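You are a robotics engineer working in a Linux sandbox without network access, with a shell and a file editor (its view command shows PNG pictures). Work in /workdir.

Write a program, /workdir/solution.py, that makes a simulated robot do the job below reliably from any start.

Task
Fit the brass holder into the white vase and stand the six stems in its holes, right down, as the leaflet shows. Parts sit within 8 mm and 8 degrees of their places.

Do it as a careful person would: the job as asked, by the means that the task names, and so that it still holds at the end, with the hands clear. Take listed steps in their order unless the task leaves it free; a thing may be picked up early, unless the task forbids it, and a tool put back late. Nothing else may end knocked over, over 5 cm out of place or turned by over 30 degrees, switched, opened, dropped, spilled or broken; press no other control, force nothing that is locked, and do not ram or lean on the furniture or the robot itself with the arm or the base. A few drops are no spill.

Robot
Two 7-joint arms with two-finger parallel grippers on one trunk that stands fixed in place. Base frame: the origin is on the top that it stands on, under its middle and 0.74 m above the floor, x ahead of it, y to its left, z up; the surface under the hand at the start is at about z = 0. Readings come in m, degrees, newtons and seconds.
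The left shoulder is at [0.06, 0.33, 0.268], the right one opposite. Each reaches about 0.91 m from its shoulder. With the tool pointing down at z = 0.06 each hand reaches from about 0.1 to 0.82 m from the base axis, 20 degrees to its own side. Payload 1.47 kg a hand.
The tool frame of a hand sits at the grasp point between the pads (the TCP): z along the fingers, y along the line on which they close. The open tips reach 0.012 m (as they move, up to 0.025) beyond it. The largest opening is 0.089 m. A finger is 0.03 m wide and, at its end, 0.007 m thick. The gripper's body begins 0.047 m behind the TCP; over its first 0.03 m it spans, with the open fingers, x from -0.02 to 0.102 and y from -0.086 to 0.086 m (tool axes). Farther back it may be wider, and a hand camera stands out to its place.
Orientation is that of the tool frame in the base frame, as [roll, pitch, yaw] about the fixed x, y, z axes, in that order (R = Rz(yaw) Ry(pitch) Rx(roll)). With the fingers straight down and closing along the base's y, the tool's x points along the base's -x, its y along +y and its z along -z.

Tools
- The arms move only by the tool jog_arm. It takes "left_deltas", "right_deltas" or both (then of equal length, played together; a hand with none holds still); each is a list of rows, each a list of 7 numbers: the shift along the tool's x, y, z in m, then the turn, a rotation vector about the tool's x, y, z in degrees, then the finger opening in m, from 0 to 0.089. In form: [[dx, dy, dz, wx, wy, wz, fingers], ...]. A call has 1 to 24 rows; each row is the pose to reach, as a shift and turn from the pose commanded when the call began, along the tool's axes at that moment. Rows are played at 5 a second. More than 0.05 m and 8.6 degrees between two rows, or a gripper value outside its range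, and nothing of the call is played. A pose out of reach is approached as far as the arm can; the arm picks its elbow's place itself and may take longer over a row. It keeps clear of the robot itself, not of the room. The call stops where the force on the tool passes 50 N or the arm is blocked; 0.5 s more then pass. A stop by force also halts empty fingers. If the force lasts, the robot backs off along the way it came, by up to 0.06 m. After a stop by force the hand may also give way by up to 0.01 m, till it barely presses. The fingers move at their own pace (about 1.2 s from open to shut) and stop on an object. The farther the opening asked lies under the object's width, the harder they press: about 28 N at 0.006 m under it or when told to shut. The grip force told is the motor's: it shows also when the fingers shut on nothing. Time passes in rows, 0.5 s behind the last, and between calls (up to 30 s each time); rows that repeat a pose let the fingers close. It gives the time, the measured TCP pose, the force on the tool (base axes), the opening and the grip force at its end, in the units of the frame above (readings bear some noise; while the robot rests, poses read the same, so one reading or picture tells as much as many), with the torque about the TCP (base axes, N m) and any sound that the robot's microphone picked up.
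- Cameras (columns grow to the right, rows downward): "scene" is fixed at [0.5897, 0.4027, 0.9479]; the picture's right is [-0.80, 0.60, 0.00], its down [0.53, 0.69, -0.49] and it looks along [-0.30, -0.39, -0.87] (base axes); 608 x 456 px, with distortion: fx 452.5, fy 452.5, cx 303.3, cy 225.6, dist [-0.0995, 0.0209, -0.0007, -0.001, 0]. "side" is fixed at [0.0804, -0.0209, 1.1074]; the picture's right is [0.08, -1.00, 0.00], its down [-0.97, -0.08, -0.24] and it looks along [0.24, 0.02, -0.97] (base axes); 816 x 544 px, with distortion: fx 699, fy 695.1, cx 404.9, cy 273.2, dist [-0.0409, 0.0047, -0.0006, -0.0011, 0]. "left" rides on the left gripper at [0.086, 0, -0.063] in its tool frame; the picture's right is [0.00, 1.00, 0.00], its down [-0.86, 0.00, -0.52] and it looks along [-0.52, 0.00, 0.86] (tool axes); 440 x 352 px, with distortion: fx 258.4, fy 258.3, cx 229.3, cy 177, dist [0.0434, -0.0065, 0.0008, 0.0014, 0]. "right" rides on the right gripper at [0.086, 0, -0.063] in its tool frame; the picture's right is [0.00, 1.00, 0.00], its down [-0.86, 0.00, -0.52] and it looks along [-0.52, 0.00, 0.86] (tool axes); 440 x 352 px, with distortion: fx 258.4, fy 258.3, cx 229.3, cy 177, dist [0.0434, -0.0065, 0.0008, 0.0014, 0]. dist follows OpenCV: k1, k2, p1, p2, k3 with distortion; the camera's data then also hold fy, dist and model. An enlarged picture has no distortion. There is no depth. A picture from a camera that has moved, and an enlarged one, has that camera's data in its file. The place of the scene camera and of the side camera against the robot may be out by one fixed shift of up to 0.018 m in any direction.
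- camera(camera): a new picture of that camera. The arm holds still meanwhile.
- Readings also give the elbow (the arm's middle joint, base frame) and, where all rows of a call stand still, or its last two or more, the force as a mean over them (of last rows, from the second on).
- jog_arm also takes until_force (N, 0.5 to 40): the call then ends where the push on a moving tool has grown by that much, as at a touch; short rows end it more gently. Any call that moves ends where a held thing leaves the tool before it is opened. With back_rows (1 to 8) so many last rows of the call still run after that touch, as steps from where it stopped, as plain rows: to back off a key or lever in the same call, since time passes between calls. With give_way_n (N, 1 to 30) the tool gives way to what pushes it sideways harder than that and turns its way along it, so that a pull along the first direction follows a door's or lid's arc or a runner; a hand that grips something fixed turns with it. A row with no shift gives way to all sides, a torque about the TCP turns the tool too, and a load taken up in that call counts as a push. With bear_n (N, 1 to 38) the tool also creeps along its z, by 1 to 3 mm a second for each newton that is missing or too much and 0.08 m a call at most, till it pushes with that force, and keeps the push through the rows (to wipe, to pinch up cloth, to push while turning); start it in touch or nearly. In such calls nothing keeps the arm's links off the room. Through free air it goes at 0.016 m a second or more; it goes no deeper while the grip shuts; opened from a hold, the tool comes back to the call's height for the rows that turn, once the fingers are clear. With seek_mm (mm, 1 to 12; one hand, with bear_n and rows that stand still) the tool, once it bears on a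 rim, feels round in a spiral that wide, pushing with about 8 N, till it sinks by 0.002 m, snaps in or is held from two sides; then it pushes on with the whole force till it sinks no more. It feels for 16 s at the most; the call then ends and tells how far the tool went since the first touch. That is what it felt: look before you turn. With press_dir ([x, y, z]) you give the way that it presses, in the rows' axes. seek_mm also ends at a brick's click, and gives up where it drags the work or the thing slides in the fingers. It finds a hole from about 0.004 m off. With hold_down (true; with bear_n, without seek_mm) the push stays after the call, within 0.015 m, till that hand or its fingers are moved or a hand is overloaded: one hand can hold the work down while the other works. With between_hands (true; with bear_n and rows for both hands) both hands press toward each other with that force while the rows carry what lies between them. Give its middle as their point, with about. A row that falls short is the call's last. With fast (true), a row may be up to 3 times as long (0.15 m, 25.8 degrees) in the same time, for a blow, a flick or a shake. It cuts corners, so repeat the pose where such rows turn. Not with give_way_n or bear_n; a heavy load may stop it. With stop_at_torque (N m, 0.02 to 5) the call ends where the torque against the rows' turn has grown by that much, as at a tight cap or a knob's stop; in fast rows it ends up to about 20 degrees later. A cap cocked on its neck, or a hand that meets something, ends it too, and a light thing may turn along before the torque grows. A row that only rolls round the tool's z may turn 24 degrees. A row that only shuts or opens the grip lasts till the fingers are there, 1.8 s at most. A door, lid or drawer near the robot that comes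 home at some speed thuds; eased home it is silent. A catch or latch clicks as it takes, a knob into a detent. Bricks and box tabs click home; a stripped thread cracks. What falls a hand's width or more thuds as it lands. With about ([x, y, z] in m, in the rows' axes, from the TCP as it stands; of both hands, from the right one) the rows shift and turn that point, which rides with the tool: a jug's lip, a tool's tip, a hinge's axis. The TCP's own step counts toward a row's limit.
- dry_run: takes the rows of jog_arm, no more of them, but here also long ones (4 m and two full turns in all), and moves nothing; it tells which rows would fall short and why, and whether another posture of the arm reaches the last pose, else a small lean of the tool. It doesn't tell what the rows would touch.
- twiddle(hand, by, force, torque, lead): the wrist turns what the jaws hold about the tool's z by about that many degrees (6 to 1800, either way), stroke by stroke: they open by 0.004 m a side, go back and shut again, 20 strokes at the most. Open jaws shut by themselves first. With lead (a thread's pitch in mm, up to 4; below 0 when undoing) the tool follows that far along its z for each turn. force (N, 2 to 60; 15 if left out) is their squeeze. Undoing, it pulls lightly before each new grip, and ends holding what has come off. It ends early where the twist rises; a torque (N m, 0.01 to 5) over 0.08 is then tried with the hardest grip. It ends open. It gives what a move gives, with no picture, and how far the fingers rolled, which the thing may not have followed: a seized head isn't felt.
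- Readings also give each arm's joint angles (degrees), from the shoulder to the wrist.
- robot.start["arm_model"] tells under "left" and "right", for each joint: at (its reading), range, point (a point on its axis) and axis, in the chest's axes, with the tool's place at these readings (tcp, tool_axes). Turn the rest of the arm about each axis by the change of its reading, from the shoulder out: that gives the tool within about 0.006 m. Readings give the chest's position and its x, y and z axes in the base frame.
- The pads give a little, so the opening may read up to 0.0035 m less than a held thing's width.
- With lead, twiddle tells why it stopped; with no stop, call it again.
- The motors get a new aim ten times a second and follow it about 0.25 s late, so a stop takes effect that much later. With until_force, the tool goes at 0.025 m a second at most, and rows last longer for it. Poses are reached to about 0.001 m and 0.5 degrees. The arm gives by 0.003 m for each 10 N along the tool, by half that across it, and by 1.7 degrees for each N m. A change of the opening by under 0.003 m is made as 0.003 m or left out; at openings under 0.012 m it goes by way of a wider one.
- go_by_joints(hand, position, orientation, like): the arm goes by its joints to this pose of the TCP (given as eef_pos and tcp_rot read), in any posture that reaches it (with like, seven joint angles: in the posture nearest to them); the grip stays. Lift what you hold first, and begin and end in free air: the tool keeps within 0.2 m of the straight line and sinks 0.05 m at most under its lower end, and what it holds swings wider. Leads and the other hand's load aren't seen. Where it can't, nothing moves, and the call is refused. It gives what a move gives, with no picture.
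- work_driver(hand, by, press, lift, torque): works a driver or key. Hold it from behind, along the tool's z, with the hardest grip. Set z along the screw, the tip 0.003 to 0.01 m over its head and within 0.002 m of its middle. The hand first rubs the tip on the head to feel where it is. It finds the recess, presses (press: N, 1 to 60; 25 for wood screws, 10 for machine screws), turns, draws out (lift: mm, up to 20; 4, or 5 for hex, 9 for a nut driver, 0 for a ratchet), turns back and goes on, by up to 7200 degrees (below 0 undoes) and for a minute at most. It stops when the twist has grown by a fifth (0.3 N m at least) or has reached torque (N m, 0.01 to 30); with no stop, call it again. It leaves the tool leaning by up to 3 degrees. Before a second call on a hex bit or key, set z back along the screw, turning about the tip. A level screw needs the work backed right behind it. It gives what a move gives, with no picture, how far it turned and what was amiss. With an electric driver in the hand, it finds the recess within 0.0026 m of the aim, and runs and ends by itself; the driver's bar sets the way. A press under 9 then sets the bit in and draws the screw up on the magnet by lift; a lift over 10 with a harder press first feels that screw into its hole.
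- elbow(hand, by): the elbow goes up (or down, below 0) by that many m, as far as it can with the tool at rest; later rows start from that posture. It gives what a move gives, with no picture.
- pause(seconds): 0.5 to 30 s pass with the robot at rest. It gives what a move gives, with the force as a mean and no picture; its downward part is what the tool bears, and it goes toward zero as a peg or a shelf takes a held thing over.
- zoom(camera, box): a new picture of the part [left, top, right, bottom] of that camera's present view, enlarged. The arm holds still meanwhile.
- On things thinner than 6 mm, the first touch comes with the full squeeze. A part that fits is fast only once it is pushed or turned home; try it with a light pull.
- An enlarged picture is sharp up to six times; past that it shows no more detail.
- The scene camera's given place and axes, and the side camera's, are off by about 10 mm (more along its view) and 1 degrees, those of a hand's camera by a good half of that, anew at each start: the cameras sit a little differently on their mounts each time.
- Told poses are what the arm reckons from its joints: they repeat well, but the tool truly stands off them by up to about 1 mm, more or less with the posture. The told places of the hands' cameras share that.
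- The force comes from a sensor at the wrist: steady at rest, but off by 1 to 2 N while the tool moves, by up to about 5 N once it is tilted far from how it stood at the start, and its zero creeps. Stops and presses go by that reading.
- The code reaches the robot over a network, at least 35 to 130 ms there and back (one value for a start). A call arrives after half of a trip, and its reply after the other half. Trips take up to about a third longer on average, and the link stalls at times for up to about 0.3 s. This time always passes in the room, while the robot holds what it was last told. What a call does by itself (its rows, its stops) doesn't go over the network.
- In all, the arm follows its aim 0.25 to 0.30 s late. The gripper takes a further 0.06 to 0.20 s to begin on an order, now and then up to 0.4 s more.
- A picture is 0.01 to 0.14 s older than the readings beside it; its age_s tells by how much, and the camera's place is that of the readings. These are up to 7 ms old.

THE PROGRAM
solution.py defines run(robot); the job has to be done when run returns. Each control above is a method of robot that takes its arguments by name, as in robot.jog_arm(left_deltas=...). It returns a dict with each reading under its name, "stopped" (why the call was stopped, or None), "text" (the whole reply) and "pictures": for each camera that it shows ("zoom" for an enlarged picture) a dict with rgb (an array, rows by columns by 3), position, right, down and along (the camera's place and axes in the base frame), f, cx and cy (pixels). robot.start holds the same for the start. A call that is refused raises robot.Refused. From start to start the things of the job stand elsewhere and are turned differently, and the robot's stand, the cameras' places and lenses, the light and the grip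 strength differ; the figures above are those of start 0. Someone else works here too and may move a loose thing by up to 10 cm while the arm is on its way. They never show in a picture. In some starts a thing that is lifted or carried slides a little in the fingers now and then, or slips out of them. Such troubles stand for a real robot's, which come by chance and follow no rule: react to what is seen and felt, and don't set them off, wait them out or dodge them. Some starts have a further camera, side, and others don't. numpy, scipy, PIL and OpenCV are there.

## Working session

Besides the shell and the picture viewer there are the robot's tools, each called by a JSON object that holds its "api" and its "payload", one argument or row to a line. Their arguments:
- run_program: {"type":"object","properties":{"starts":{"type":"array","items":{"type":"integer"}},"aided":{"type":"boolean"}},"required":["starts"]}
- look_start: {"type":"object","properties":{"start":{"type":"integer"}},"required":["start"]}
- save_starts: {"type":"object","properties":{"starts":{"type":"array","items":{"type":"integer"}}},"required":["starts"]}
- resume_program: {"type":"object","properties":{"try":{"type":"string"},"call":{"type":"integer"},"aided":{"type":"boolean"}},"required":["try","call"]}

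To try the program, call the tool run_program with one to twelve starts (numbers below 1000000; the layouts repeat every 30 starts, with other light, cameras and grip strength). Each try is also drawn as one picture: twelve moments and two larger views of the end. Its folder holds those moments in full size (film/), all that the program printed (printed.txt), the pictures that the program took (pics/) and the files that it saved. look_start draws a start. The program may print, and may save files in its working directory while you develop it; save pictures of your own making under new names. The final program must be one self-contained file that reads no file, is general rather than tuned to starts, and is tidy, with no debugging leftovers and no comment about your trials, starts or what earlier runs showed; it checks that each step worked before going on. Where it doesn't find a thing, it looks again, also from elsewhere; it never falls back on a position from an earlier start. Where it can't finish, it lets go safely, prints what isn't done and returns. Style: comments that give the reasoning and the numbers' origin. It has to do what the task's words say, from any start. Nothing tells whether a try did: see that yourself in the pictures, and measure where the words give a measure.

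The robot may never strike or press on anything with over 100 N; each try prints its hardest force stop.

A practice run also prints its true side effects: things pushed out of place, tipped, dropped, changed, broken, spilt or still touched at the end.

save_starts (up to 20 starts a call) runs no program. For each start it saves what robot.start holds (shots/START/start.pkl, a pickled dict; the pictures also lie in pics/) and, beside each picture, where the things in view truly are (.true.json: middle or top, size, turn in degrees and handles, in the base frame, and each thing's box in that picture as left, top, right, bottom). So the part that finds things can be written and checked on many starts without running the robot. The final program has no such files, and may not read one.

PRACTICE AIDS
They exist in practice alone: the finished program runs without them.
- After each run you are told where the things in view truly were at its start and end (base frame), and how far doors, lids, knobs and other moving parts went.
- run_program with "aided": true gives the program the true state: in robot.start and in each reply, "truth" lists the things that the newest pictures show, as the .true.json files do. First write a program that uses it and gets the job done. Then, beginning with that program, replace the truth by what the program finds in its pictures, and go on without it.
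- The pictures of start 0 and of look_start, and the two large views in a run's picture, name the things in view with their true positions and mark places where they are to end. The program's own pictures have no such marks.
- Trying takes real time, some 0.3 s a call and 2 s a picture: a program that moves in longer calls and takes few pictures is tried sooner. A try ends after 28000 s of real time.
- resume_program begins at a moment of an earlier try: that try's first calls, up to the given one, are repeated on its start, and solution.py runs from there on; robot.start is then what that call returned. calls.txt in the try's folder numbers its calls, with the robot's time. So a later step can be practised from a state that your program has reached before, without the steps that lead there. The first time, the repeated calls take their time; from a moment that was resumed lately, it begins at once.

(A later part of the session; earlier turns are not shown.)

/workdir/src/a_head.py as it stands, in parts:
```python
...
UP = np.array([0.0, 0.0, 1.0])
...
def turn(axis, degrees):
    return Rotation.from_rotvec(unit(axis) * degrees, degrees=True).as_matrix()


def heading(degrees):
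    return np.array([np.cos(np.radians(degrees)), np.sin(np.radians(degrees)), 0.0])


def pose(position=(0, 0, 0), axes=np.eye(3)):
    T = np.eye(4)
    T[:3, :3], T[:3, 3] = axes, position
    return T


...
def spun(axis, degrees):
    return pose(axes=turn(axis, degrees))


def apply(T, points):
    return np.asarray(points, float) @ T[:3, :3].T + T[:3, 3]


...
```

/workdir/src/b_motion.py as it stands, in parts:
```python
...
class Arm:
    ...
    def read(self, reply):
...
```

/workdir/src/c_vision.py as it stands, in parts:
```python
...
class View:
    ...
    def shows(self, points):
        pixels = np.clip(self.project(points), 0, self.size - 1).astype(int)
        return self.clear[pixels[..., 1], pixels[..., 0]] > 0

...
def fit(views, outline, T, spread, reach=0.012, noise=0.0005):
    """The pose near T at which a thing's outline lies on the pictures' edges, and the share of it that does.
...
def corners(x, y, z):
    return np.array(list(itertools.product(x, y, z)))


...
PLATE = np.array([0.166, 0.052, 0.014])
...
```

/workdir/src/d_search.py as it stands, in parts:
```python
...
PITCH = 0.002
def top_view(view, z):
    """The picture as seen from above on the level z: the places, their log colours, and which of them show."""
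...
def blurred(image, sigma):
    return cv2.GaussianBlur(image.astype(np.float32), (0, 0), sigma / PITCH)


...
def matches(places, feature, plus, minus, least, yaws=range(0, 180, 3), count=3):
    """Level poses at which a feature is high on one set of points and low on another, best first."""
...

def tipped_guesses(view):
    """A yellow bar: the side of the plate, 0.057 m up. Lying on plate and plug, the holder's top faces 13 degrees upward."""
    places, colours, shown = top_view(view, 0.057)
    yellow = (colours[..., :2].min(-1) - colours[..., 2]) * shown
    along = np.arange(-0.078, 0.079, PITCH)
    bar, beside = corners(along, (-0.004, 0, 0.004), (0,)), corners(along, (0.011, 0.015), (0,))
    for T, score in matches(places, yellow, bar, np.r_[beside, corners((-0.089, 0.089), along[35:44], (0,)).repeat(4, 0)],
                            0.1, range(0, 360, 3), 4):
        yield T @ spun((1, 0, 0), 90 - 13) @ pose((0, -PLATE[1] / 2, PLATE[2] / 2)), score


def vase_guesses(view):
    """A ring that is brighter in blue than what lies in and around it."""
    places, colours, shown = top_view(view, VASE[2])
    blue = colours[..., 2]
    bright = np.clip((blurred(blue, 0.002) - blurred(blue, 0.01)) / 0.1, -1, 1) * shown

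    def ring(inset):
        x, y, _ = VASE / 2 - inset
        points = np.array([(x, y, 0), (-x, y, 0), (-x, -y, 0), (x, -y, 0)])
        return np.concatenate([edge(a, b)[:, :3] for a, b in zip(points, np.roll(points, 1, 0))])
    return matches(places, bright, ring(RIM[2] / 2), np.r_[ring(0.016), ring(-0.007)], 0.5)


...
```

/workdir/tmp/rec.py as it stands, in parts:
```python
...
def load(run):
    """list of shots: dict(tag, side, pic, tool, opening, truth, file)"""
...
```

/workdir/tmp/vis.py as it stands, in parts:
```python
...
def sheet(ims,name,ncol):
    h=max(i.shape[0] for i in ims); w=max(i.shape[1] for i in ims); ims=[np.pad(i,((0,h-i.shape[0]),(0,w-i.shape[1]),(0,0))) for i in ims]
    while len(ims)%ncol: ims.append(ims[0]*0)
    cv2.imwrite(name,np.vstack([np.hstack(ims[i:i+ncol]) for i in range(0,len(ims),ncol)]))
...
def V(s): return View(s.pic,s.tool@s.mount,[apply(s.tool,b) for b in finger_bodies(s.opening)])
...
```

```bash
cd /workdir && sed -n 330,640p src/e_job.py; cat src/dev.py src/hook_side.py; cat tmp/final.py
```

```text
            raise Trouble("the holder is not where it was")
        self.note_holder(H, 0.004)
        self.standing = {k: kind for kind, holes in PAIRS.items() for k in holes if self.stands(view, k)}
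        self.furnish()

    def use(self, hand, opening):
        """Clear the way for a hand and set its fingers."""
        hand.other.park()
        if abs(hand.opening - opening) > 0.003:
            hand.jog(grip=opening)

    # The holder

    def take_holder(self):
        """Grip and lift the holder with the hand that gets best to both it and the vase; returns that hand."""
        costs = [cheapest(hand, holder_ways(self.holder), close=("holder", "vase"), tips=finger_balls(PLATE[1] + 0.01))
                 + cheapest(hand, vase_ways(self.vase), close=("holder", "vase"), tips=finger_balls(PLATE[1]))
                 for hand in self.hands]
        hand = self.hands[np.argmin(costs)]
        self.use(hand, PLATE[1] + 0.01)
        ways = holder_ways(self.holder)
        way = ways[hand.travel(ways, close=("holder", "vase"))]
        self.robot.tag = "holder_look"  # DEV
        views = [hand.look()]
        hand.move(way[1], rest=1)
        views.append(hand.look())
        H, support = fit(views, holder_outline, self.holder, [0.004] * 3 + [0.06, 0.08, 0.04])
        log("HFIT", support, six(inverse(self.holder) @ H))  # DEV
        if support < 0.7:
            raise Trouble("the holder is not where it was")
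        grasp = H @ inverse(self.holder) @ way[2]
        hand.move(back(grasp, 0.04))
        met = hand.jog(grasp, step=0.01, until_force=6)
        # Someone may have moved it since the look.
        self.robot.tag = "holder_last"  # DEV
        H, support = fit([hand.look()], holder_outline, H, [0.003] * 3 + [0.02] * 3)
        log("LAST", round(support, 2), six(inverse(grasp) @ H @ inverse(inverse(way[2]) @ self.holder)))  # DEV
        if met or support < 0.8:
            hand.rise(0.08)
            raise Trouble("the holder is not between the fingers")
        hand.take(H, HOLDER_BALLS, PLATE[1])
        self.holder = None
        self.furnish()
        hand.rise(0.1)
        return hand

    def see_held_holder(self, hand):
        """It may slide or tip between the pads; returns the picture."""
        self.robot.tag = "holder_held"  # DEV
        view = hand.look()
        H, support = fit([view], holder_outline, hand.tool @ hand.held, [0.005, 0.001, 0.005, 0.04, 0.1, 0.02])
        log("HELD", round(support, 2), six(inverse(hand.tool @ hand.held) @ H))  # DEV
        if support < 0.8:
            hand.jog()
            raise Trouble("the holder does not show between the fingers")
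        hand.held = inverse(hand.tool) @ H
        hand.load = carried(hand.held, HOLDER_BALLS)
        return view

    def lower_holder(self, hand):
        """One try at putting the plug into the vase; tells if it went in.

        The plug has under a millimetre of play. So it goes in tilted, one corner first and well clear of the
        walls, nudges the vase into line with that corner, and only then comes level and goes down."""
        seat = facing(level(self.vase, SEATED), hand.tool @ hand.held)
        # The corner's edge 0.005 m over the plug's bottom is kept level with the rim; the other corners are 0.003 m over it.
        corner = np.array([PLUG[0] / 2, PLUG[1] / 2, 0.005 - PLATE[2] - PLUG[2]])
        tilt = turn((0, 1, 0), 3.2) @ turn((1, 0, 0), -12)

        def at(aside, height, axes):
            return seat @ pose((*(corner[:2] + aside), height - PLATE[2]), axes) @ pose(-corner)

        hand.move(at(-0.003, 0.02, tilt) @ inverse(hand.held), rest=1)
        self.see_held_holder(hand)
        # The corner enters without a touch, and the vase slides at about 4 N; more means that the plug is on the rim.
        for T, force in (at(-0.003, 0, tilt), 4), (at(0.002, 0, tilt), 12), (at(0.0025, 0, np.eye(3)), 12):
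            if hand.carry(T, step=0.003, until_force=force):
                return False
        # The fingertips meet the rim a few millimetres before the plate does. With no touch, no vase is there.
        touched = hand.carry(at(0.002, -PLUG[2], np.eye(3)), step=0.004, until_force=8)
        self.see_held_holder(hand)
        H = hand.tool @ hand.held
        log("SEAT", six(inverse(seat) @ H))  # DEV
        return touched and H[2, 3] < SEATED + 0.012 and H[2, 2] > np.cos(np.radians(3))

    def fit_holder(self):
        hand = self.take_holder()
        for _ in range(3):
            self.see_held_holder(hand)
            ways = vase_ways(self.vase)
            way = ways[hand.travel(ways, close=("vase",))]
            views = [self.see_held_holder(hand)]
            hand.move(way[1], rest=1)
            views.append(self.see_held_holder(hand))
            V, support = fit(views, vase_outline, self.vase, [0.004, 0.004, 0.001, 0.002, 0.002, 0.04])
            log("VFIT", round(support, 2), six(inverse(self.vase) @ V))  # DEV
            if support < 0.7:
                raise Trouble("the vase is not where it was")
            self.vase = level(V, VASE[2])
            self.furnish()
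            hand.move(way[2])
            if self.lower_holder(hand):
                break
            hand.jog(shifted(hand.aim, 0.07 * UP))
        else:
            raise Trouble("the holder does not go into the vase")
        self.holder = level(hand.tool @ hand.held, SEATED)
        # Ease the fingertips off the rim before they open, so that they do not drag the vase.
        hand.rise(0.0015)
        hand.release(0.072)
        hand.rise(0.1)
        self.inspect()
        if not self.seated:
            raise Trouble("the holder does not sit right down")

    # The stems

    def choose(self, kind):
        """The hand, stem, hole and lean to go on with, so that the other stem of the kind gets a good way too.

        A lean of 40 degrees is best for sight and room; others are weighed if it is awkward or has failed."""
        stems = [stem for stem in self.lying if stem.kind == kind]
        holes = [k for k in PAIRS[kind] if k not in self.standing]
        options = []
        for lean in (40, 30, 45):
            grasp = stem_grasp(lean)
            tips = np.r_[finger_balls(AJAR), carried(inverse(grasp), stem_balls(kind))]
            for hand in self.hands:
                picks = [cheapest(hand, *pick_ways(stem.pose, grasp), close=(stem,), tips=finger_balls(AJAR)) for stem in stems]
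                for k in holes if min(picks) < 99 else ():
                    # Reckon with the other hole of the pair being filled first.
                    self.room.things[5 - k] = standing_balls(self.holder, 5 - k, kind)
                    place = cheapest(hand, *place_ways(self.holder, k, grasp), close=("vase",), tips=tips)
                    self.furnish()
                    options += [(pick + place + 0.15 * abs(lean - 40) + 3 * self.attempts[hand, k, lean], hand, stem, k, lean)
                                for stem, pick in zip(stems, picks)]
            plans = [plan for plan in itertools.combinations(options, len(stems))
                     if len({step[2] for step in plan}) == len({step[3] for step in plan}) == len(stems)]
            best = min(plans, key=lambda plan: sum(step[0] for step in plan), default=())
            if best and max(step[0] for step in best) < 11:
                break
        log("PLAN", kind, [(round(s[0], 1), s[1].side, s[3], s[4]) for s in best])  # DEV
        if not options:
            raise Trouble(f"no hand reaches the {kind} stem")
        return min(best or options, key=lambda step: step[0] + 2 * (not step[1].other.parked()))[1:]

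    def take_stem(self, hand, stem, grasp):
        """Place the stalk by two close pictures, and by two more if it lies far from where it was thought; then lift it."""
        self.use(hand, AJAR)
        for _ in range(3):
            ways, extra = pick_ways(stem.pose, grasp)
            way = ways[hand.travel(ways, extra, close=(stem,))]
            middle = apply(stem.pose, 0.035 * UP)
            self.robot.tag = "stem_look"  # DEV
            views = [hand.look(middle, 1.5)]
            hand.move(way[1], rest=1)
            views.append(hand.look(middle, 1.5))
            S, contrast = stalk_near(views, stem.pose @ pose(0.03 * UP), 0.07, 0.022)
            log("STALK", np.round(STATS, 2))  # DEV
            # The sprigs differ by 0.065 m in length, so a foot within 0.03 m also bears out the kind.
            S = foot_in(views, back(S, 0.03), 0.03, 0.05)
            if S is None or contrast < 0.06:
                raise Trouble(f"the {stem.kind} stem is not where it was")
            S, _ = stalk_near(views, S, 0.1, 0.003)
            log("STEM", stem.kind, np.round(STATS, 2), six(inverse(stem.pose) @ S), "z", S[2, 3].round(4), "pitch", np.degrees(S[2, 2]).round(2), S[:3, 3].round(4), S[:3, 2].round(4))  # DEV
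            goal = frame(S[:3, 3], S[:3, 2], UP) @ inverse(stem.pose) @ way[3]
            stem.pose = frame(S[:3, 3], S[:3, 2], UP)
            self.furnish()
            if distance(goal, way[3]) < 0.012:
                break
        hand.move(shifted(goal, 0.05 * UP))
        hand.move(shifted(goal, 0.025 * UP))
        if hand.jog(goal, step=0.005, rest=1, until_force=3):
            # A stem off its rests is taken with the fingers' corners; they come forward by 0.002 m as they close.
            hand.rise(0.003)
        hand.take(stem.pose, stem_balls(stem.kind), 2 * STALK)
        # The pads have centred the stalk between them.
        hand.held = frame(hand.held[:3, 3] * (1, 0, 1), hand.held[:3, 2] * (1, 0, 1), -UP)
        self.lying.remove(stem)
        self.furnish()
        hand.rise(0.09)
        self.robot.tag = "stem_held"  # DEV
        if not self.see_foot(hand, hand.look((hand.tool @ hand.held)[:3, 3], 2)):
            raise Trouble(f"the {stem.kind} stem's foot is not where it should be in the hand")

    def see_foot(self, hand, view):
        """The stem may slide between the pads. Notes where its foot is now, and tells if that showed."""
        S, contrast = stalk_near([view], hand.tool @ hand.held @ pose(0.012 * UP), 0.03, 0.004)
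        log("INHAND", np.round(STATS, 2), six(inverse(hand.tool @ hand.held) @ back(S, 0.012)))  # DEV
        S = foot_in([view], back(S, 0.012), 0.014)
        log("FOOT", np.round(STATS, 4))  # DEV
        if S is None or contrast < 0.06:
            return False
        hand.held = pose(apply(inverse(hand.tool), S[:3, 3]), hand.held[:3, :3])
        return True

    def see_seated_holder(self, view, spread):
        """The holder's pose as this view has it, so that the camera's errors are the same for the hole and the foot."""
        H, support = fit([view], holder_outline, self.holder, [spread, spread, 0.001, 0.004, 0.004, 7 * spread], 3 * spread)
        log("HOLE", round(support, 2), six(inverse(self.holder) @ H))  # DEV
        if support < 0.7:
            raise Trouble("the vase is not where it was")
        self.holder = level(H, SEATED)
        self.furnish()
        return H

    def push_stem(self, hand, k, side):
        """Look at the foot and its hole in one picture, and push; tells how deep the foot was when it met something."""
        over = hole_pose(self.holder, k, side) @ pose(0.012 * UP)
        hand.move(over @ inverse(hand.held), rest=1)
        self.robot.tag = "hole_pre"  # DEV
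        view = hand.look(over[:3, 3], 2)
        hole = hole_pose(self.see_seated_holder(view, 0.0015), k, side)
        self.see_foot(hand, view)
        hand.carry(hole @ pose(0.005 * UP))
        # A stem slides in freely; it is aimed past the bore's bottom, so that only a touch ends the push.
        hand.carry(back(hole, HOLES[k][2] + 0.007), step=0.004, until_force=7)
        foot = apply(inverse(hole), (hand.tool @ hand.held)[:3, 3])
        log("DEPTH", k, ((foot + HOLES[k][2] * UP) * 1000).round(1))  # DEV
        return -foot[2]

    def stand_stem(self, hand, kind, k):
        """The hand's camera lies in the plane between the pads, so it cannot tell how a stem has
        slid or tipped in that plane: only on which line of sight the foot is. Touch tells the rest."""
        ways, extra = place_ways(self.holder, k, inverse(hand.held))
        side = SIDES[hand.travel(ways, extra, close=("vase",))]
        self.robot.tag = "hole_look"  # DEV
        log("SIDE", side)  # DEV
        self.see_seated_holder(hand.look(), 0.004)
        # After a miss the foot may have been on the plate or a little way down the countersink.
        sinkings, tippings = itertools.cycle((0.001, 0, 0.0025)), itertools.cycle((-3, 6, -9, 6))
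        for _ in range(7):
            depth = self.push_stem(hand, k, side)
            # Within about half of the 0.008 m that the task allows, the touch was the bore's bottom.
            if abs(depth - HOLES[k][2]) < 0.0045:
                break
            eye, foot = (hand.tool @ hand.mount)[:3, 3], (hand.tool @ hand.held)[:3, 3]
            hand.jog(shifted(hand.aim, (0.012 + depth) * hole_pose(self.holder, k)[:3, 2]))
            if 0.015 < depth < HOLES[k][2]:
                # It binds in the bore, which takes about 3 degrees of slant: try other slants.
                hand.held = hand.held @ spun((0, 1, 0), next(tippings))
            else:
                # The foot is where its line of sight meets the plate, and the stem has tipped about the pads.
                along = np.clip((SEATED - next(sinkings) - foot[2]) / min(unit(foot - eye)[2], -0.2), -0.012, 0.012)
                foot = hand.held[:3, 3] + along * unit(hand.held[:3, 3] - hand.mount[:3, 3])
                hand.held = frame(foot, apply(hand.held, GRIPPED * UP) - foot, -UP)
        else:
            hand.jog(back(hand.aim, 0.05))
            raise Trouble(f"the {kind} stem does not go down into its hole")
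        hand.release(AJAR)
        self.standing[k] = kind
        self.furnish()
        hand.move(back(hand.aim, 0.06))
        self.robot.tag = "hole_out"  # DEV
        if not self.stands(hand.look(hole_pose(self.holder, k)[:3, 3], 2), k):
            raise Trouble(f"the {kind} stem did not stay in its hole")

    # The whole

    def proceed(self):
        self.survey()
        if not self.seated:
            self.fit_holder()
        for kind in PAIRS:
            while any(stem.kind == kind for stem in self.lying):
                hand, stem, k, lean = self.choose(kind)
                self.attempts[hand, k, lean] += 1
                self.take_stem(hand, stem, stem_grasp(lean))
                self.stand_stem(hand, kind, k)
        self.inspect()
        if self.undone():
            raise Trouble("the last look shows that " + " and ".join(self.undone()))

    def succeeds(self, step):
        try:
            step()
        except (Trouble, self.robot.Refused) as trouble:
            print(f"Trouble: {trouble}.")
            log("TROUBLE", trouble)  # DEV
            return False
        return True

    def work(self):
        """After a trouble, what is held is set down, and the job goes on from a new look at the table."""
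        for hand in self.hands:
            hand.calibrate()
        self.find_leaflet([hand.view(hand.lens) for hand in self.hands])
        for _ in range(8):
            if all(self.succeeds(step) for step in (self.left.put_back, self.right.put_back, self.proceed)):
                break
        # Done or not, the hands end empty and clear of the vase.
        for hand in sorted(self.hands, key=lambda hand: -len(hand.load)):
            for step in (hand.put_back, hand.set_down, hand.park):
                self.succeeds(step)

    def undone(self):
        return ["the holder is not in the vase"] * (not self.seated) + [
            f"hole {k + 1} has no {kind} stem" for kind, holes in PAIRS.items() for k in holes if k not in self.standing]


def run(robot):
    robot = Recorder(robot)  # DEV
    job = Job(robot)
    job.work()
    robot.save()  # DEV
    undone = job.undone()
    print("Not done: " + "; ".join(undone) + "." if undone else "The holder is in the vase and the six stems stand in it.")
import pickle as _pickle
np.set_printoptions(suppress=True, linewidth=200)
def log(*a):
    with open('log.txt', 'a') as f: print(*a, file=f)
class Recorder:
    """Development only: keeps every reply (without its pixels) with the number of the call."""
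    def __init__(s, robot):
        s.robot, s.start, s.Refused, s.n, s.calls, s.tag = robot, robot.start, robot.Refused, 0, [], None
        s.keep('start', {}, robot.start)
    def keep(s, name, kw, r):
        r = dict(r)
        r['pictures'] = {k: {a: b for a, b in p.items() if a != 'rgb'} for k, p in r.get('pictures', {}).items()}
        s.calls.append(dict(n=s.n, name=name, kw=kw, reply=r, tag=s.tag))
    def save(s):
        _pickle.dump(s.calls, open('record.pkl', 'wb'))
    def __getattr__(s, name):
        def call(**kw):
            s.n += 1
            r = getattr(s.robot, name)(**kw)
            s.keep(name, kw, r)
            return r
        return call
def why(arm, q, close=None, tips=None, other=None):
    T, links = arm.chain.links(q); links = links[0]; out = []
    body, tp = carried(T[0], BODY), carried(T[0], arm.tips() if tips is None else tips)
    for pre, B in (('L', links), ('B', body), ('T', tp)):
        for i, b in enumerate(B):
            b = b[None]
            out.append((round(float(gaps(b, arm.other.balls(other))), 3), pre + str(i), 'other'))
            if pre == 'L' and i < 2: continue
            if pre != 'L': out.append((round(float(gaps(b, links[:7])) + 0.02, 3), pre + str(i), 'self'))
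            elif i >= 7: out.append((round(float(gaps(b, links[:2])) + 0.02, 3), pre + str(i), 'self'))
            for n, t in arm.room.things.items():
                if not (pre == 'T' and close and n in close): out.append((round(float(gaps(b, t)), 3), pre + str(i), n))
            r = Room(); r.leaflet = arm.room.leaflet; r.things = {0: np.array([[9, 9, 9, 0.]])}
            out.append((round(float(r.gap(b, -1)), 3), pre + str(i), 'leaflet'))
            r.leaflet = None
            out.append((round(float(r.gap(b, 0.055 if close is None or pre == 'L' else 0.015 if pre == 'B' else -1)), 3), pre + str(i), 'floor'))
            r.boxes = arm.room.boxes
            if not (pre == 'T' and close and 'vase' in close): out.append((round(float(r.gap(b, -1)), 3), pre + str(i), 'box'))
    return sorted(out, key=lambda o: o[0])[:3]
STATS = []
def six(T): return np.r_[T[:3, 3] * 1000, Rotation.from_matrix(T[:3, :3]).as_rotvec(degrees=True)].round(1)


# practice only: lay the holder on its side, to try the recovery
_take_holder = Job.take_holder
_state = dict(done=False)
def take_holder(self):
    hand = _take_holder(self)
    if _state["done"]: return hand
    _state["done"] = True
    rng = np.random.default_rng(int(abs(self.robot.start["left_eef_pos"][0]) * 1e4))
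    for _ in range(20):
        G = shifted(hand.origin, (rng.uniform(-0.03, 0.03), rng.uniform(-0.05, 0.0), 0.0)) @ spun(UP, rng.uniform(-30, 30)) @ spun((1, 0, 0), rng.choice((-48, 48)))
        G[2, 3] = 0.065
        g = G @ inverse(hand.held)
        try:
            hand.travel([[shifted(g, 0.08 * UP), g]], close=(), tips=finger_balls(0.05)); break
        except Trouble as e:
            if not len(hand.load): raise
    hand.jog(shifted(g, -0.02 * UP), step=0.01, until_force=3)
    hand.release(0.08); hand.move(back(hand.aim, 0.06)); hand.rise(0.05)
    log("TROUBLE hook side")
    if COLLECT:
        for shift in ((0, 0, 0), (0.08, 0.09, 0.02), (-0.06, -0.09, 0.04)):
            list(self.look_down((SPOTS + shift)[2:]))
        list(self.look_down([(*G[:2, 3], 0.3), (*G[:2, 3] + 0.04, 0.3)]))
        raise SystemExit
    raise Trouble("laid on its side")
Job.take_holder = take_holder
COLLECT = True
_run = run
def run(robot):
    r = Recorder(robot)
    try: Job(r).work()
    except SystemExit: pass
    r.save()
import re
s=''.join(open(f'src/{n}.py').read() for n in ['a_head','b_motion','c_vision','d_search','e_job'])
s=''.join(l for l in s.splitlines(True) if not l.rstrip().endswith('# DEV'))
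s=re.sub(r'\n+(# -{20,} \w+\n)',r'\n\n\n\1',s)
assert not re.search(r'DEV|STATS|\blog\(|six\(|\.tag\b|truth',s.replace('np.log(',''))
s=s.replace('cost, way, q = min(found','_, way, q = min(found')
open('solution.py','w').write(s)
```

```bash
cd /workdir && cat tmp/t35.py; echo ------; cat tmp/t36.py; echo ------; cat tmp/vis.py; echo -----; cat tmp/sum.py; ls runs | tail -30
```

```text
exec(open('tmp/vis.py').read())
for run in sys.argv[2:]:
    S=cached(run); sv=[s for s in S if s.tag=='survey'][5:5+int(sys.argv[1])]
    for s in sv:
        v=V(s); o=[]; t=time.time()
        for T,sc in tipped_guesses(v):
            U,sup=fit([v],tipped_outline,T,[0.004,0.006,0.006,0.12,0.04,0.06])
            c=apply(U,(0,0,-0.023))*1000
            o.append(f"{sc:.2f} {sup:.2f}"+(f" {c.round()} el {np.degrees(np.arcsin(U[2,2])):.0f} yaw {np.degrees(np.arctan2(U[1,0],U[0,0])):.0f}" if sup>0.6 else ''))
        if o: print(s.file[-13:-4],v.eye[:2].round(2),f"{time.time()-t:.1f}s",' | '.join(o))
------
exec(open('tmp/vis.py').read())
# collect views of the tipped holder
D=[]
for run in ['022_start%d'%i for i in (300,301,302,303,304,305,307,308,309)]+['021_start147','021_start149']:
    S=cached(run); sv=[s for s in S if s.tag=='survey' and s.side=='right']
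    tr=[s.thing('holder') for s in S if s.thing('holder')]
    t=tr[-1] if tr else {'021_start147':dict(centre=[0.359,-0.485,0.031],yaw=-70,tilt=77),'021_start149':dict(centre=[0.379,-0.511,0.032],yaw=168,tilt=77)}[run]
    sv=sv[-11:] if run[-3:] not in('301','302','147','149') else sv[-9:]
    print(run,t['centre'],t['yaw'],t['tilt'],len(sv))
    D.append((run,t,sv))
pickle.dump(D,open('tmp/side.pkl','wb'))
ims=[]
for run,t,sv in D:
    c=np.array(t['centre']); vs=sorted(sv,key=lambda s:np.linalg.norm((s.tool@s.mount)[:2,3]-c[:2]))
    for s in (vs[0],vs[2],vs[4]):
        v=V(s); u,w=np.meshgrid(np.linspace(-.11,.11,220),np.linspace(-.06,.06,120))
        P=c+(0,0,0.025)+u[...,None]*heading(t['yaw'])-w[...,None]*heading(t['yaw']+90)
        ims.append(v.colours(P)[...,::-1].astype(np.uint8))
sheet(ims,'tmp/a.png',6)
------
import sys,pickle,glob,os,time; sys.path.insert(0,'tmp')
exec(open('src/a_head.py').read()); exec(open('src/c_vision.py').read()); np.set_printoptions(suppress=True,precision=2,linewidth=200)
from rec import *
def draw(view,T,edges,name=None,scale=2,im=None,col=(0,0,255)):
    if im is None: im=cv2.resize(view.rgb[...,::-1].astype(np.uint8),None,fx=scale,fy=scale,interpolation=cv2.INTER_CUBIC)
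    for u,v in view.project(apply(T,edges[:,:3])): cv2.circle(im,(int(((u+.5)*scale-.5)*16),int(((v+.5)*scale-.5)*16)),12,col,-1,cv2.LINE_AA,4)
    if name: cv2.imwrite(name,im)
    return im
def six(T): return np.r_[T[:3,3]*1000,Rotation.from_matrix(T[:3,:3]).as_rotvec(degrees=True)]
def matches(view,T,E,reach=0.0012):
    """indices of samples, and measured points (world) on their edges"""
    idx=np.flatnonzero(view.shows(apply(T,E[:,:3]))); off=np.linspace(-reach*2,reach*2,161)
    h,J=contrasts(view,T,E[idx],off); h=h[:,40:121]; off=off[40:121]; k=h.argmax(1); r=np.arange(len(k)); ok=(k>0)&(k<80)&(h.max(1)>12); k=k.clip(1,79)
    d=off[k]+(off[1]-off[0])*(h[r,k+1]-h[r,k-1])/np.maximum(2*(2*h[r,k]-h[r,k+1]-h[r,k-1]),1e-6)
    return idx[ok],apply(T,E[idx,:3]+J[:,:3]*d[:,None])[ok],d[ok]
def sheet(ims,name,ncol):
    h=max(i.shape[0] for i in ims); w=max(i.shape[1] for i in ims); ims=[np.pad(i,((0,h-i.shape[0]),(0,w-i.shape[1]),(0,0))) for i in ims]
    while len(ims)%ncol: ims.append(ims[0]*0)
    cv2.imwrite(name,np.vstack([np.hstack(ims[i:i+ncol]) for i in range(0,len(ims),ncol)]))
def mounts(S):
    M={}
    for side in ('left','right'):
        v=[View(s.pic,MOUNT) for s in S if s.side==side and s.tag=='start']
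        T,q=fit(v,finger_outline,np.eye(4),[0.006]*3+[0.008]*3,0.02)
        v=[View(s.pic,MOUNT) for s in S if s.side==side and s.tag=='finger_open' and 'zoom' in s.file][:2]
        T2,q2=fit(v,finger_outline,T,[0.002]*3+[0.01]*3,0.004,0.0001)
        M[side]=inverse(T2)@MOUNT
        if VERB: print(side,six(inverse(MOUNT)@inverse(T)@MOUNT),round(q,2),six(inverse(MOUNT)@M[side]),round(q2,2))
    return M
VERB=True
def true_holder(t):
    return frame(np.array(t['centre'])+(0,0,0.023),UP,heading(t['yaw']))
def true_vase(t):
    return frame([*t['centre'][:2],0.085],UP,heading(t['yaw']))
exec(open('src/d_search.py').read().replace('def matches','def matches')); import functools
RUNS=sorted(os.path.basename(r) for r in glob.glob('runs/01[01]_*'))
def cached(run):
    f=f'tmp/cache_{run}.pkl'; S=load(run)
    if not os.path.exists(f): pickle.dump(mounts(S),open(f,'wb'))
    M=pickle.load(open(f,'rb'))
    for s in S:
        if s.side in M: s.mount=M[s.side]
    return S
def V(s): return View(s.pic,s.tool@s.mount,[apply(s.tool,b) for b in finger_bodies(s.opening)])
def first(S,n):
    for s in S:
        if s.thing(n): return s.thing(n)
def off(T,U):
    U=min([U,U@spun(UP,180)],key=lambda U:angle_between(T,U)); return six(inverse(U)@T)
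VERB=False
DEBUG=False
def kind_of(n): return 'long' if 'long' in n else 'short' if 'short' in n else 'flower' if 'flower' in n else None
def lying(t):
    k = kind_of(t['name']); d = heading(t['yaw'] + 90)
    return frame(np.array(t['centre']) - d * STEMS[k][0] / 2, d, UP)
def all_stems(S):
    o={}
    for s in S:
        if s.tag in('survey','start'):
            for t in s.truth:
                if kind_of(t['name']): o[tuple(np.round(t['centre'],2))]=(kind_of(t['name']),lying(t))
    return list(o.values())
STATS=[]
-----
import sys,glob,re,numpy as np
np.set_printoptions(suppress=True,precision=2,linewidth=200)
S={}
def nums(l): return [float(x) for x in re.findall(r'-?\d+\.?\d*(?:e-?\d+)?',l)]
for r in sorted(r for g in sys.argv[1:] for r in glob.glob('runs/'+g)):
    L=open(r+'/log.txt').read().splitlines(); out=[]
    for l in L:
        t=l.split()[0] if l.strip() else ''
        n=nums(l)
        if t=='TROUBLE': out.append(l[:150])
        if t=='DEPTH':
            if abs(n[-1])>3: out.append(l)
            else: S.setdefault('DEPTH',[]).append(n[-3:])
        if t in('HELD',) and (n[0]<0.8 or max(map(abs,n[1:]))>2): out.append(l)
        if t in('HFIT','VFIT','HOLE','SEAT','INHAND','STALK','FOOT','LAST'): S.setdefault(t,[]).append(n)
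        if t=='STANDS': S.setdefault('STANDS+' if n[1]>0.08 else 'STANDS-',[]).append(n[1:])
        if t=='INSPECT': S.setdefault(t,[]).append(n[:7])
        if t=='SEATED': S.setdefault(t,[]).append([n[0],n[3]])
        if t=='STEM': S.setdefault(t,[]).append(n[:1]+n[1:4]+[n[7]*1000,n[8]])
        if 'REFUSED' in l: out.append('REFUSED')
        if ' jog t' in l and 'stopped' in l and 'changed by as much' not in l: out.append(l[l.index('stopped'):][:100])
        if ' swing t' in l and 'stopped' in l: out.append('swing '+l[l.index('stopped'):][:100])
    print(r[5:],'surveys',sum(l.startswith('SURVEY') for l in L),'|',' ; '.join(out)[:900])
for t,v in S.items():
    v=np.array([x for x in v if len(x)==len(v[0])]); print(t,len(v),'min',v.min(0),'max',v.max(0),'sd',v.std(0))
019_start137
019_start138
020_start139
020_start140
020_start141
020_start142
020_start143
020_start161
021_start144
021_start145
021_start146
021_start147
021_start148
021_start149
021_start150
021_start151
021_start152
021_start153
021_start154
021_start155
022_start300
022_start301
022_start302
022_start303
022_start304
022_start305
022_start306
022_start307
022_start308
022_start309
```

```bash
cd /workdir && export OMP_NUM_THREADS=1 OPENBLAS_NUM_THREADS=1 && python - <<'E'
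import re
s=open('src/d_search.py').read()
a=s.index('def tipped_guesses'); b=s.index('def vase_guesses')
s=s[:a]+'''def tipped_guesses(view):
    """A yellow bar, 0.057 m up: the plate's side. The holder then lies on plate and plug, its top facing 13 degrees upward."""
    places, colours, shown = top_view(view, 0.057)
    yellow = (colours[..., :2].min(-1) - colours[..., 2]) * shown
    along = np.arange(-0.078, 0.079, PITCH)
    bar, beside = corners(along, (-0.004, 0, 0.004), (0,)), corners(along, (-0.015, -0.011, 0.011, 0.015), (0,))
    for (T, score), yaw in itertools.product(matches(places, yellow, bar, beside, 0.05), (0, 180)):
        yield T @ spun(UP, yaw) @ spun((1, 0, 0), 90 - 13) @ pose((0, -PLATE[1] / 2, PLATE[2] / 2)), score


'''+s[b:]
open('src/d_search.py','w').write(s)
E
cat > tmp/t37.py <<'E'
exec(open('tmp/vis.py').read())
D=pickle.load(open('tmp/side.pkl','rb'))
SP=[0.004,0.006,0.006,0.06,0.04,0.06]
for run,t,sv in D[int(sys.argv[1])::2]:
    c0=np.array(t['centre']); print(run,c0,t['yaw'],t['tilt'])
    for s in sv[:9]:
        v=V(s); o=[]
        vis=v.shows(np.array([c0+heading(t['yaw'])*d for d in(-.08,0,.08)])).sum()
        for T,sc in tipped_guesses(v):
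            U,sup=fit([v],tipped_outline,T,SP)
            c=apply(U,(0,0,-0.023)); e=np.linalg.norm(c-c0)
            if sup>0.6 or e<0.02: o.append(f"{'*' if e<0.012 else ''}{sc:.2f}/{sup:.2f}/{e*1000:.0f}")
        print('  ',vis,v.eye[:2].round(2),' '.join(o))
E
(python tmp/t37.py 0 > tmp/o0.txt & python tmp/t37.py 1 > tmp/o1.txt; wait); cat tmp/o0.txt tmp/o1.txt
```

```text
022_start300 [ 0.34 -0.51  0.03] 47.0 80
   0 [ 0.37 -0.12] 0.24/0.66/639 0.18/0.63/306
   2 [ 0.35 -0.33] 
   3 [ 0.34 -0.53] *0.18/0.97/4
   0 [ 0.45 -0.03] 0.20/0.64/320
   2 [ 0.43 -0.24] 0.20/0.84/22
   3 [ 0.42 -0.44] *0.18/0.84/4
   1 [ 0.31 -0.21] 
   3 [ 0.29 -0.42] *0.16/0.92/8 *0.16/0.55/11
   3 [ 0.28 -0.62] 0.28/0.78/12 0.28/0.71/30 *0.18/0.45/10 *0.18/0.51/7
022_start302 [ 0.25 -0.63  0.02] 135.0 76
   0 [ 0.37 -0.12] 0.24/0.62/686 0.22/0.60/383
   0 [ 0.35 -0.33] 0.19/0.62/341 0.19/0.63/348
   3 [ 0.34 -0.53] 0.29/0.50/15 0.29/0.79/16
   0 [ 0.45 -0.03] 0.26/0.66/703 0.25/0.61/394
   0 [ 0.43 -0.24] 0.21/0.60/683
   2 [ 0.42 -0.44] 
   1 [ 0.31 -0.21] 0.23/0.64/72 0.22/0.68/72 0.22/0.65/687
   3 [ 0.29 -0.42] 0.31/0.51/15 *0.31/0.95/3
   3 [ 0.28 -0.62] 0.23/0.75/28 *0.23/0.96/4
022_start304 [ 0.41 -0.53  0.03] 39.0 76
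   0 [ 0.37 -0.11] 0.28/0.60/642
   3 [ 0.35 -0.33] 
   3 [ 0.34 -0.53] *0.30/0.89/7
   0 [ 0.45 -0.03] 
   2 [ 0.43 -0.24] 0.27/0.71/629
   3 [ 0.43 -0.44] 
   1 [ 0.31 -0.21] 0.31/0.63/625
   3 [ 0.29 -0.42] *0.25/0.94/5 0.25/0.48/12
   3 [ 0.28 -0.62] 0.25/0.84/21
022_start307 [ 0.28 -0.53  0.03] -126.0 76
   1 [ 0.37 -0.12] 0.25/0.61/654
   1 [ 0.35 -0.33] 
   3 [ 0.34 -0.53] *0.33/0.88/2
   0 [ 0.45 -0.03] 0.26/0.66/667
   2 [ 0.43 -0.24] 0.26/0.65/55
   3 [ 0.42 -0.44] *0.32/0.56/10
   1 [ 0.31 -0.21] 
   3 [ 0.29 -0.42] 0.22/0.81/23
   3 [ 0.28 -0.62] *0.28/0.88/1
022_start309 [ 0.38 -0.61  0.02] -136.0 76
   0 [ 0.37 -0.12] 0.20/0.68/364
   2 [ 0.35 -0.33] 0.19/0.65/31 0.19/0.53/19
   3 [ 0.34 -0.53] 
   0 [ 0.45 -0.03] 0.23/0.60/372
   2 [ 0.43 -0.24] 
   2 [ 0.42 -0.44] 0.17/0.68/243 0.17/0.71/251
   1 [ 0.31 -0.21] 0.28/0.64/673
   3 [ 0.29 -0.42] 0.18/0.71/240 0.18/0.69/222
   3 [ 0.28 -0.62] 
021_start149 [ 0.38 -0.51  0.03] 168 77
   0 [ 0.36 -0.12] 
   3 [ 0.35 -0.32] 0.19/0.52/17 *0.19/0.97/4
   3 [ 0.34 -0.52] 0.22/0.67/20 *0.22/0.85/4
   0 [ 0.44 -0.02] 
   2 [ 0.42 -0.23] 0.24/0.71/32 *0.24/0.98/5
   3 [ 0.42 -0.43] 
   1 [ 0.3 -0.2] 0.18/0.63/288 0.18/0.69/263
   3 [ 0.29 -0.41] *0.27/0.95/4
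   3 [ 0.28 -0.61] 
022_start301 [ 0.42 -0.71  0.02] 20.0 76
   0 [ 0.37 -0.12] 0.24/0.68/836 0.22/0.71/464
   0 [ 0.35 -0.33] 
   1 [ 0.34 -0.53] 0.17/0.76/42 0.17/0.80/26
   0 [ 0.45 -0.03] 
   0 [ 0.43 -0.24] 0.19/0.65/463 0.19/0.62/457
   2 [ 0.42 -0.44] 
   0 [ 0.31 -0.21] 0.19/0.62/422 0.19/0.70/445 0.19/0.67/448 0.19/0.73/454
   0 [ 0.29 -0.42] 0.23/0.64/50
   3 [ 0.28 -0.62] *0.25/0.94/10 *0.25/0.47/10
022_start303 [ 0.33 -0.47  0.03] 157.0 76
   1 [ 0.37 -0.12] 0.24/0.63/582
   3 [ 0.35 -0.33] 0.22/0.48/17 *0.22/0.51/7
   3 [ 0.34 -0.53] 
   0 [ 0.45 -0.03] 
   3 [ 0.43 -0.24] *0.32/0.89/3 0.32/0.62/25
   3 [ 0.42 -0.44] *0.35/0.67/8
   1 [ 0.31 -0.21] 
   3 [ 0.29 -0.42] *0.35/0.87/3
   3 [ 0.28 -0.62] *0.19/0.99/6 *0.19/0.48/11 0.17/0.62/202 0.16/0.63/309
022_start305 [ 0.31 -0.49  0.03] 5.0 76
   0 [ 0.37 -0.12] 0.28/0.63/617
   3 [ 0.35 -0.33] 0.23/0.63/467
   3 [ 0.34 -0.53] *0.42/0.86/6
   0 [ 0.45 -0.03] 0.30/0.67/623
   3 [ 0.43 -0.24] 0.21/0.64/26 *0.21/0.81/5
   3 [ 0.42 -0.44] *0.22/0.89/2
   3 [ 0.31 -0.21] 0.18/0.63/570
   3 [ 0.29 -0.42] *0.21/0.51/8
   3 [ 0.28 -0.62] 0.18/0.43/14 *0.18/0.78/8
022_start308 [ 0.33 -0.52  0.03] 15.0 76
   0 [ 0.37 -0.11] 0.27/0.61/577
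   2 [ 0.35 -0.33] 0.21/0.54/17
   3 [ 0.34 -0.53] *0.25/0.86/2 0.25/0.60/21
   0 [ 0.45 -0.02] 
   3 [ 0.43 -0.23] 0.28/0.85/26
   3 [ 0.42 -0.44] 
   1 [ 0.31 -0.21] 0.27/0.62/561
   3 [ 0.3  -0.42] 0.18/0.62/19
   3 [ 0.28 -0.61] 0.55/0.65/12 0.17/0.57/13
021_start147 [ 0.36 -0.48  0.03] -70 77
   1 [ 0.37 -0.11] 0.23/0.62/626 0.22/0.60/278
   3 [ 0.35 -0.32] *0.21/0.99/3
   3 [ 0.34 -0.52] 0.21/0.69/22 *0.21/0.86/2
   0 [ 0.45 -0.02] 
   3 [ 0.43 -0.23] 0.21/0.65/300 0.19/0.66/602
   3 [ 0.42 -0.43] *0.22/0.99/3
   1 [ 0.31 -0.2 ] 0.24/0.72/607
   3 [ 0.3  -0.41] 0.19/0.76/22 *0.19/0.83/4
   3 [ 0.27 -0.62] 0.27/0.61/34 0.27/0.59/17 0.14/0.87/228
```

```bash
cd /workdir && export OMP_NUM_THREADS=1 OPENBLAS_NUM_THREADS=1 && cat > tmp/t38.py <<'E'
exec(open('tmp/vis.py').read())
D=pickle.load(open('tmp/side.pkl','rb'))
SP=[0.004,0.006,0.006,0.06,0.04,0.06]
for run,t,sv in D[int(sys.argv[1])::2]:
    c0=np.array(t['centre']); views=[V(s) for s in sv[:9]]; o=[]; t0=time.time()
    for v in views:
        for T,sc in tipped_guesses(v):
            U,sup=fit([v],tipped_outline,T,SP)
            if sup<0.6: continue
            showing=[w for w in views if w.shows(U[:3,3])]
            U,sup2=fit(showing,tipped_outline,U,SP)
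            c=apply(U,(0,0,-0.023)); e=np.linalg.norm(c-c0)
            o.append((sup2,f"{'*' if e<0.012 else ''}{sup2:.2f}/{len(showing)}/{e*1000:.0f}"+(f"/el{np.degrees(np.arcsin(U[2,2])):.0f}" if sup2>0.7 else '')))
    print(run,f'{time.time()-t0:.0f}s',' '.join(x[1] for x in sorted(o,reverse=True)[:9]))
E
(python tmp/t38.py 0 > tmp/o0.txt & python tmp/t38.py 1 > tmp/o1.txt; wait); cat tmp/o0.txt tmp/o1.txt
```

```text
022_start300 10s *0.81/6/2/el9 *0.81/6/2/el9 *0.81/6/2/el9 *0.81/6/2/el10 0.60/6/18 0.52/3/635 0.50/6/25 0.40/7/305 0.37/7/307
022_start302 11s *0.75/4/2/el14 *0.73/4/2/el14 0.64/4/13 0.58/4/28 0.51/4/693 0.51/4/700 0.47/5/65 0.47/4/685 0.44/5/64
022_start304 7s *0.57/6/10 0.50/4/647 *0.48/6/1 *0.47/6/1 0.40/4/648 0.39/4/623
022_start307 8s *0.73/6/2/el14 *0.73/6/2/el14 0.52/4/660 0.52/3/672 0.50/6/21 0.40/6/64
022_start309 11s 0.49/6/27 0.44/4/673 0.44/9/253 0.41/9/241 0.41/8/361 0.39/9/226 0.38/8/356 0.25/8/236
021_start149 10s *0.78/6/4/el14 *0.78/6/4/el14 *0.78/6/4/el14 *0.78/6/4/el14 0.49/6/24 0.48/6/24 0.47/9/271 0.36/8/298
022_start301 12s *0.94/2/2/el18 0.66/3/31 0.60/4/43 0.59/2/39 0.54/4/846 0.51/9/412 0.49/9/457 0.48/9/457 0.46/9/445
022_start303 9s *0.70/6/3/el14 *0.68/7/3 *0.66/7/3 *0.56/7/3 0.52/4/571 0.41/3/207 0.41/3/318 0.40/6/22
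022_start305 10s *0.81/7/2/el14 *0.80/7/2/el14 *0.80/7/2/el14 *0.80/7/2/el14 0.61/7/29 0.53/2/638 0.53/5/456 0.39/2/628 0.34/4/577
022_start308 9s *0.69/6/2 *0.64/6/2 0.50/6/27 0.50/4/568 *0.48/6/11 0.48/4/589 0.34/6/24
021_start147 12s *0.83/6/3/el13 *0.83/6/3/el13 *0.83/6/3/el12 *0.80/6/3/el13 0.60/6/27 0.59/6/27 0.58/3/626 0.51/3/609 0.47/7/275
```

```bash
cd /workdir && export OMP_NUM_THREADS=1 OPENBLAS_NUM_THREADS=1 && cat > tmp/t39.py <<'E'
exec(open('tmp/vis.py').read())
D=pickle.load(open('tmp/side.pkl','rb'))
ims=[]
for run,t,sv in D:
    if run[-3:] not in ('304','309','308'): continue
    c=np.array(t['centre']); vs=sorted(sv,key=lambda s:np.linalg.norm((s.tool@s.mount)[:2,3]-c[:2]))
    for s in vs[:6]:
        v=V(s); u,w=np.meshgrid(np.linspace(-.13,.13,260),np.linspace(-.08,.08,160))
        P=c*(1,1,0)+(0,0,0.057)+u[...,None]*heading(t['yaw'])-w[...,None]*heading(t['yaw']+90)
        im=v.colours(P)[...,::-1].astype(np.uint8).copy(); cv2.putText(im,str(v.eye.round(2)),(2,12),0,0.4,(255,0,0)); ims.append(im)
sheet(ims,'tmp/a.png',6)
E
python tmp/t39.py
```

```text
(no output)
```

View /workdir/tmp/a.png

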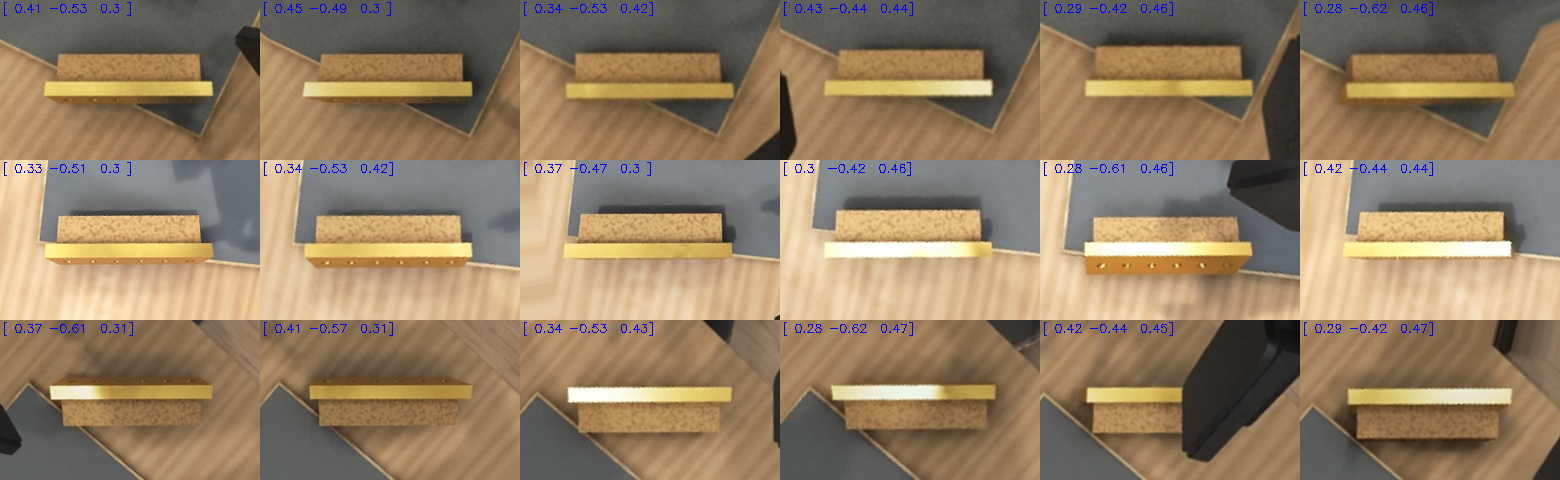

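```bash
cd /workdir && export OMP_NUM_THREADS=1 OPENBLAS_NUM_THREADS=1 && cat > tmp/t40.py <<'E'
exec(open('tmp/vis.py').read())
D=pickle.load(open('tmp/side.pkl','rb'))
def G(view,k,cap):
    places, colours, shown = top_view(view, 0.057)
    f=blurred(colours[...,1]+k*(colours[...,1]-colours[...,0]),0.0015)
    f=np.minimum(f-ndimage.grey_opening(f,(11,11)),cap)/cap*shown
    along = np.arange(-0.078, 0.079, PITCH)
    bar, beside = corners(along, (-0.004, 0, 0.004), (0,)), corners(along, (-0.015, -0.011, 0.011, 0.015), (0,))
    return matches(places,f,bar,beside,0.05)
for k,cap in eval(sys.argv[1]):
    tr=[];fa=[];per=[]
    for run,t,sv in D:
        c0=np.array(t['centre']); b=[]
        for s in sv[:9]:
            v=V(s); vis=v.shows(np.array([c0+(0,0,0.025)+heading(t['yaw'])*d for d in(-.08,0,.08)])).sum()
            best=0
            for T,sc in G(v,k,cap):
                d=(T[:3,3]-c0)@turn(UP,t['yaw'])
                if abs(d[0])<0.03 and abs(d[1])<0.03 and abs(T[:3,0]@heading(t['yaw']))>0.99: best=max(best,sc)
                elif np.linalg.norm(d)>0.1: fa.append(sc)
            if vis==3: tr.append(best)
            b.append(best)
        per.append(max(b))
    print(k,cap,'true pct',np.percentile(tr,[0,10,25,50]),'false',np.percentile(fa,[50,90,99,100]),'best per run',np.array(per))
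E
(python tmp/t40.py '[(0,0.2),(1,0.2),(1,0.1)]' > tmp/o0.txt & python tmp/t40.py '[(2,0.3),(1,0.4),(3,0.4)]' > tmp/o1.txt; wait); cat tmp/o0.txt tmp/o1.txt
```

```text
0 0.2 true pct [0.57 0.75 0.78 0.85] false [0.67 0.88 0.92 0.94] best per run [0.92 0.75 0.86 0.92 0.89 0.92 0.85 0.9  0.88 0.76 0.86]
1 0.2 true pct [0.64 0.76 0.79 0.84] false [0.7  0.88 0.91 0.94] best per run [0.92 0.72 0.83 0.9  0.88 0.9  0.82 0.88 0.85 0.86 0.87]
1 0.1 true pct [0.   0.64 0.67 0.73] false [0.71 0.82 0.88 0.92] best per run [0.84 0.67 0.78 0.83 0.77 0.83 0.69 0.78 0.75 0.87 0.84]
2 0.3 true pct [0.54 0.73 0.8  0.86] false [0.66 0.89 0.92 0.95] best per run [0.93 0.72 0.85 0.92 0.92 0.95 0.85 0.91 0.88 0.8  0.85]
1 0.4 true pct [0.35 0.6  0.73 0.88] false [0.58 0.88 0.93 0.94] best per run [0.94 0.73 0.81 0.95 0.94 0.95 0.9  0.9  0.92 0.76 0.85]
3 0.4 true pct [0.   0.63 0.83 0.88] false [0.68 0.88 0.92 0.95] best per run [0.94 0.71 0.85 0.95 0.93 0.94 0.89 0.92 0.89 0.84 0.89]
```

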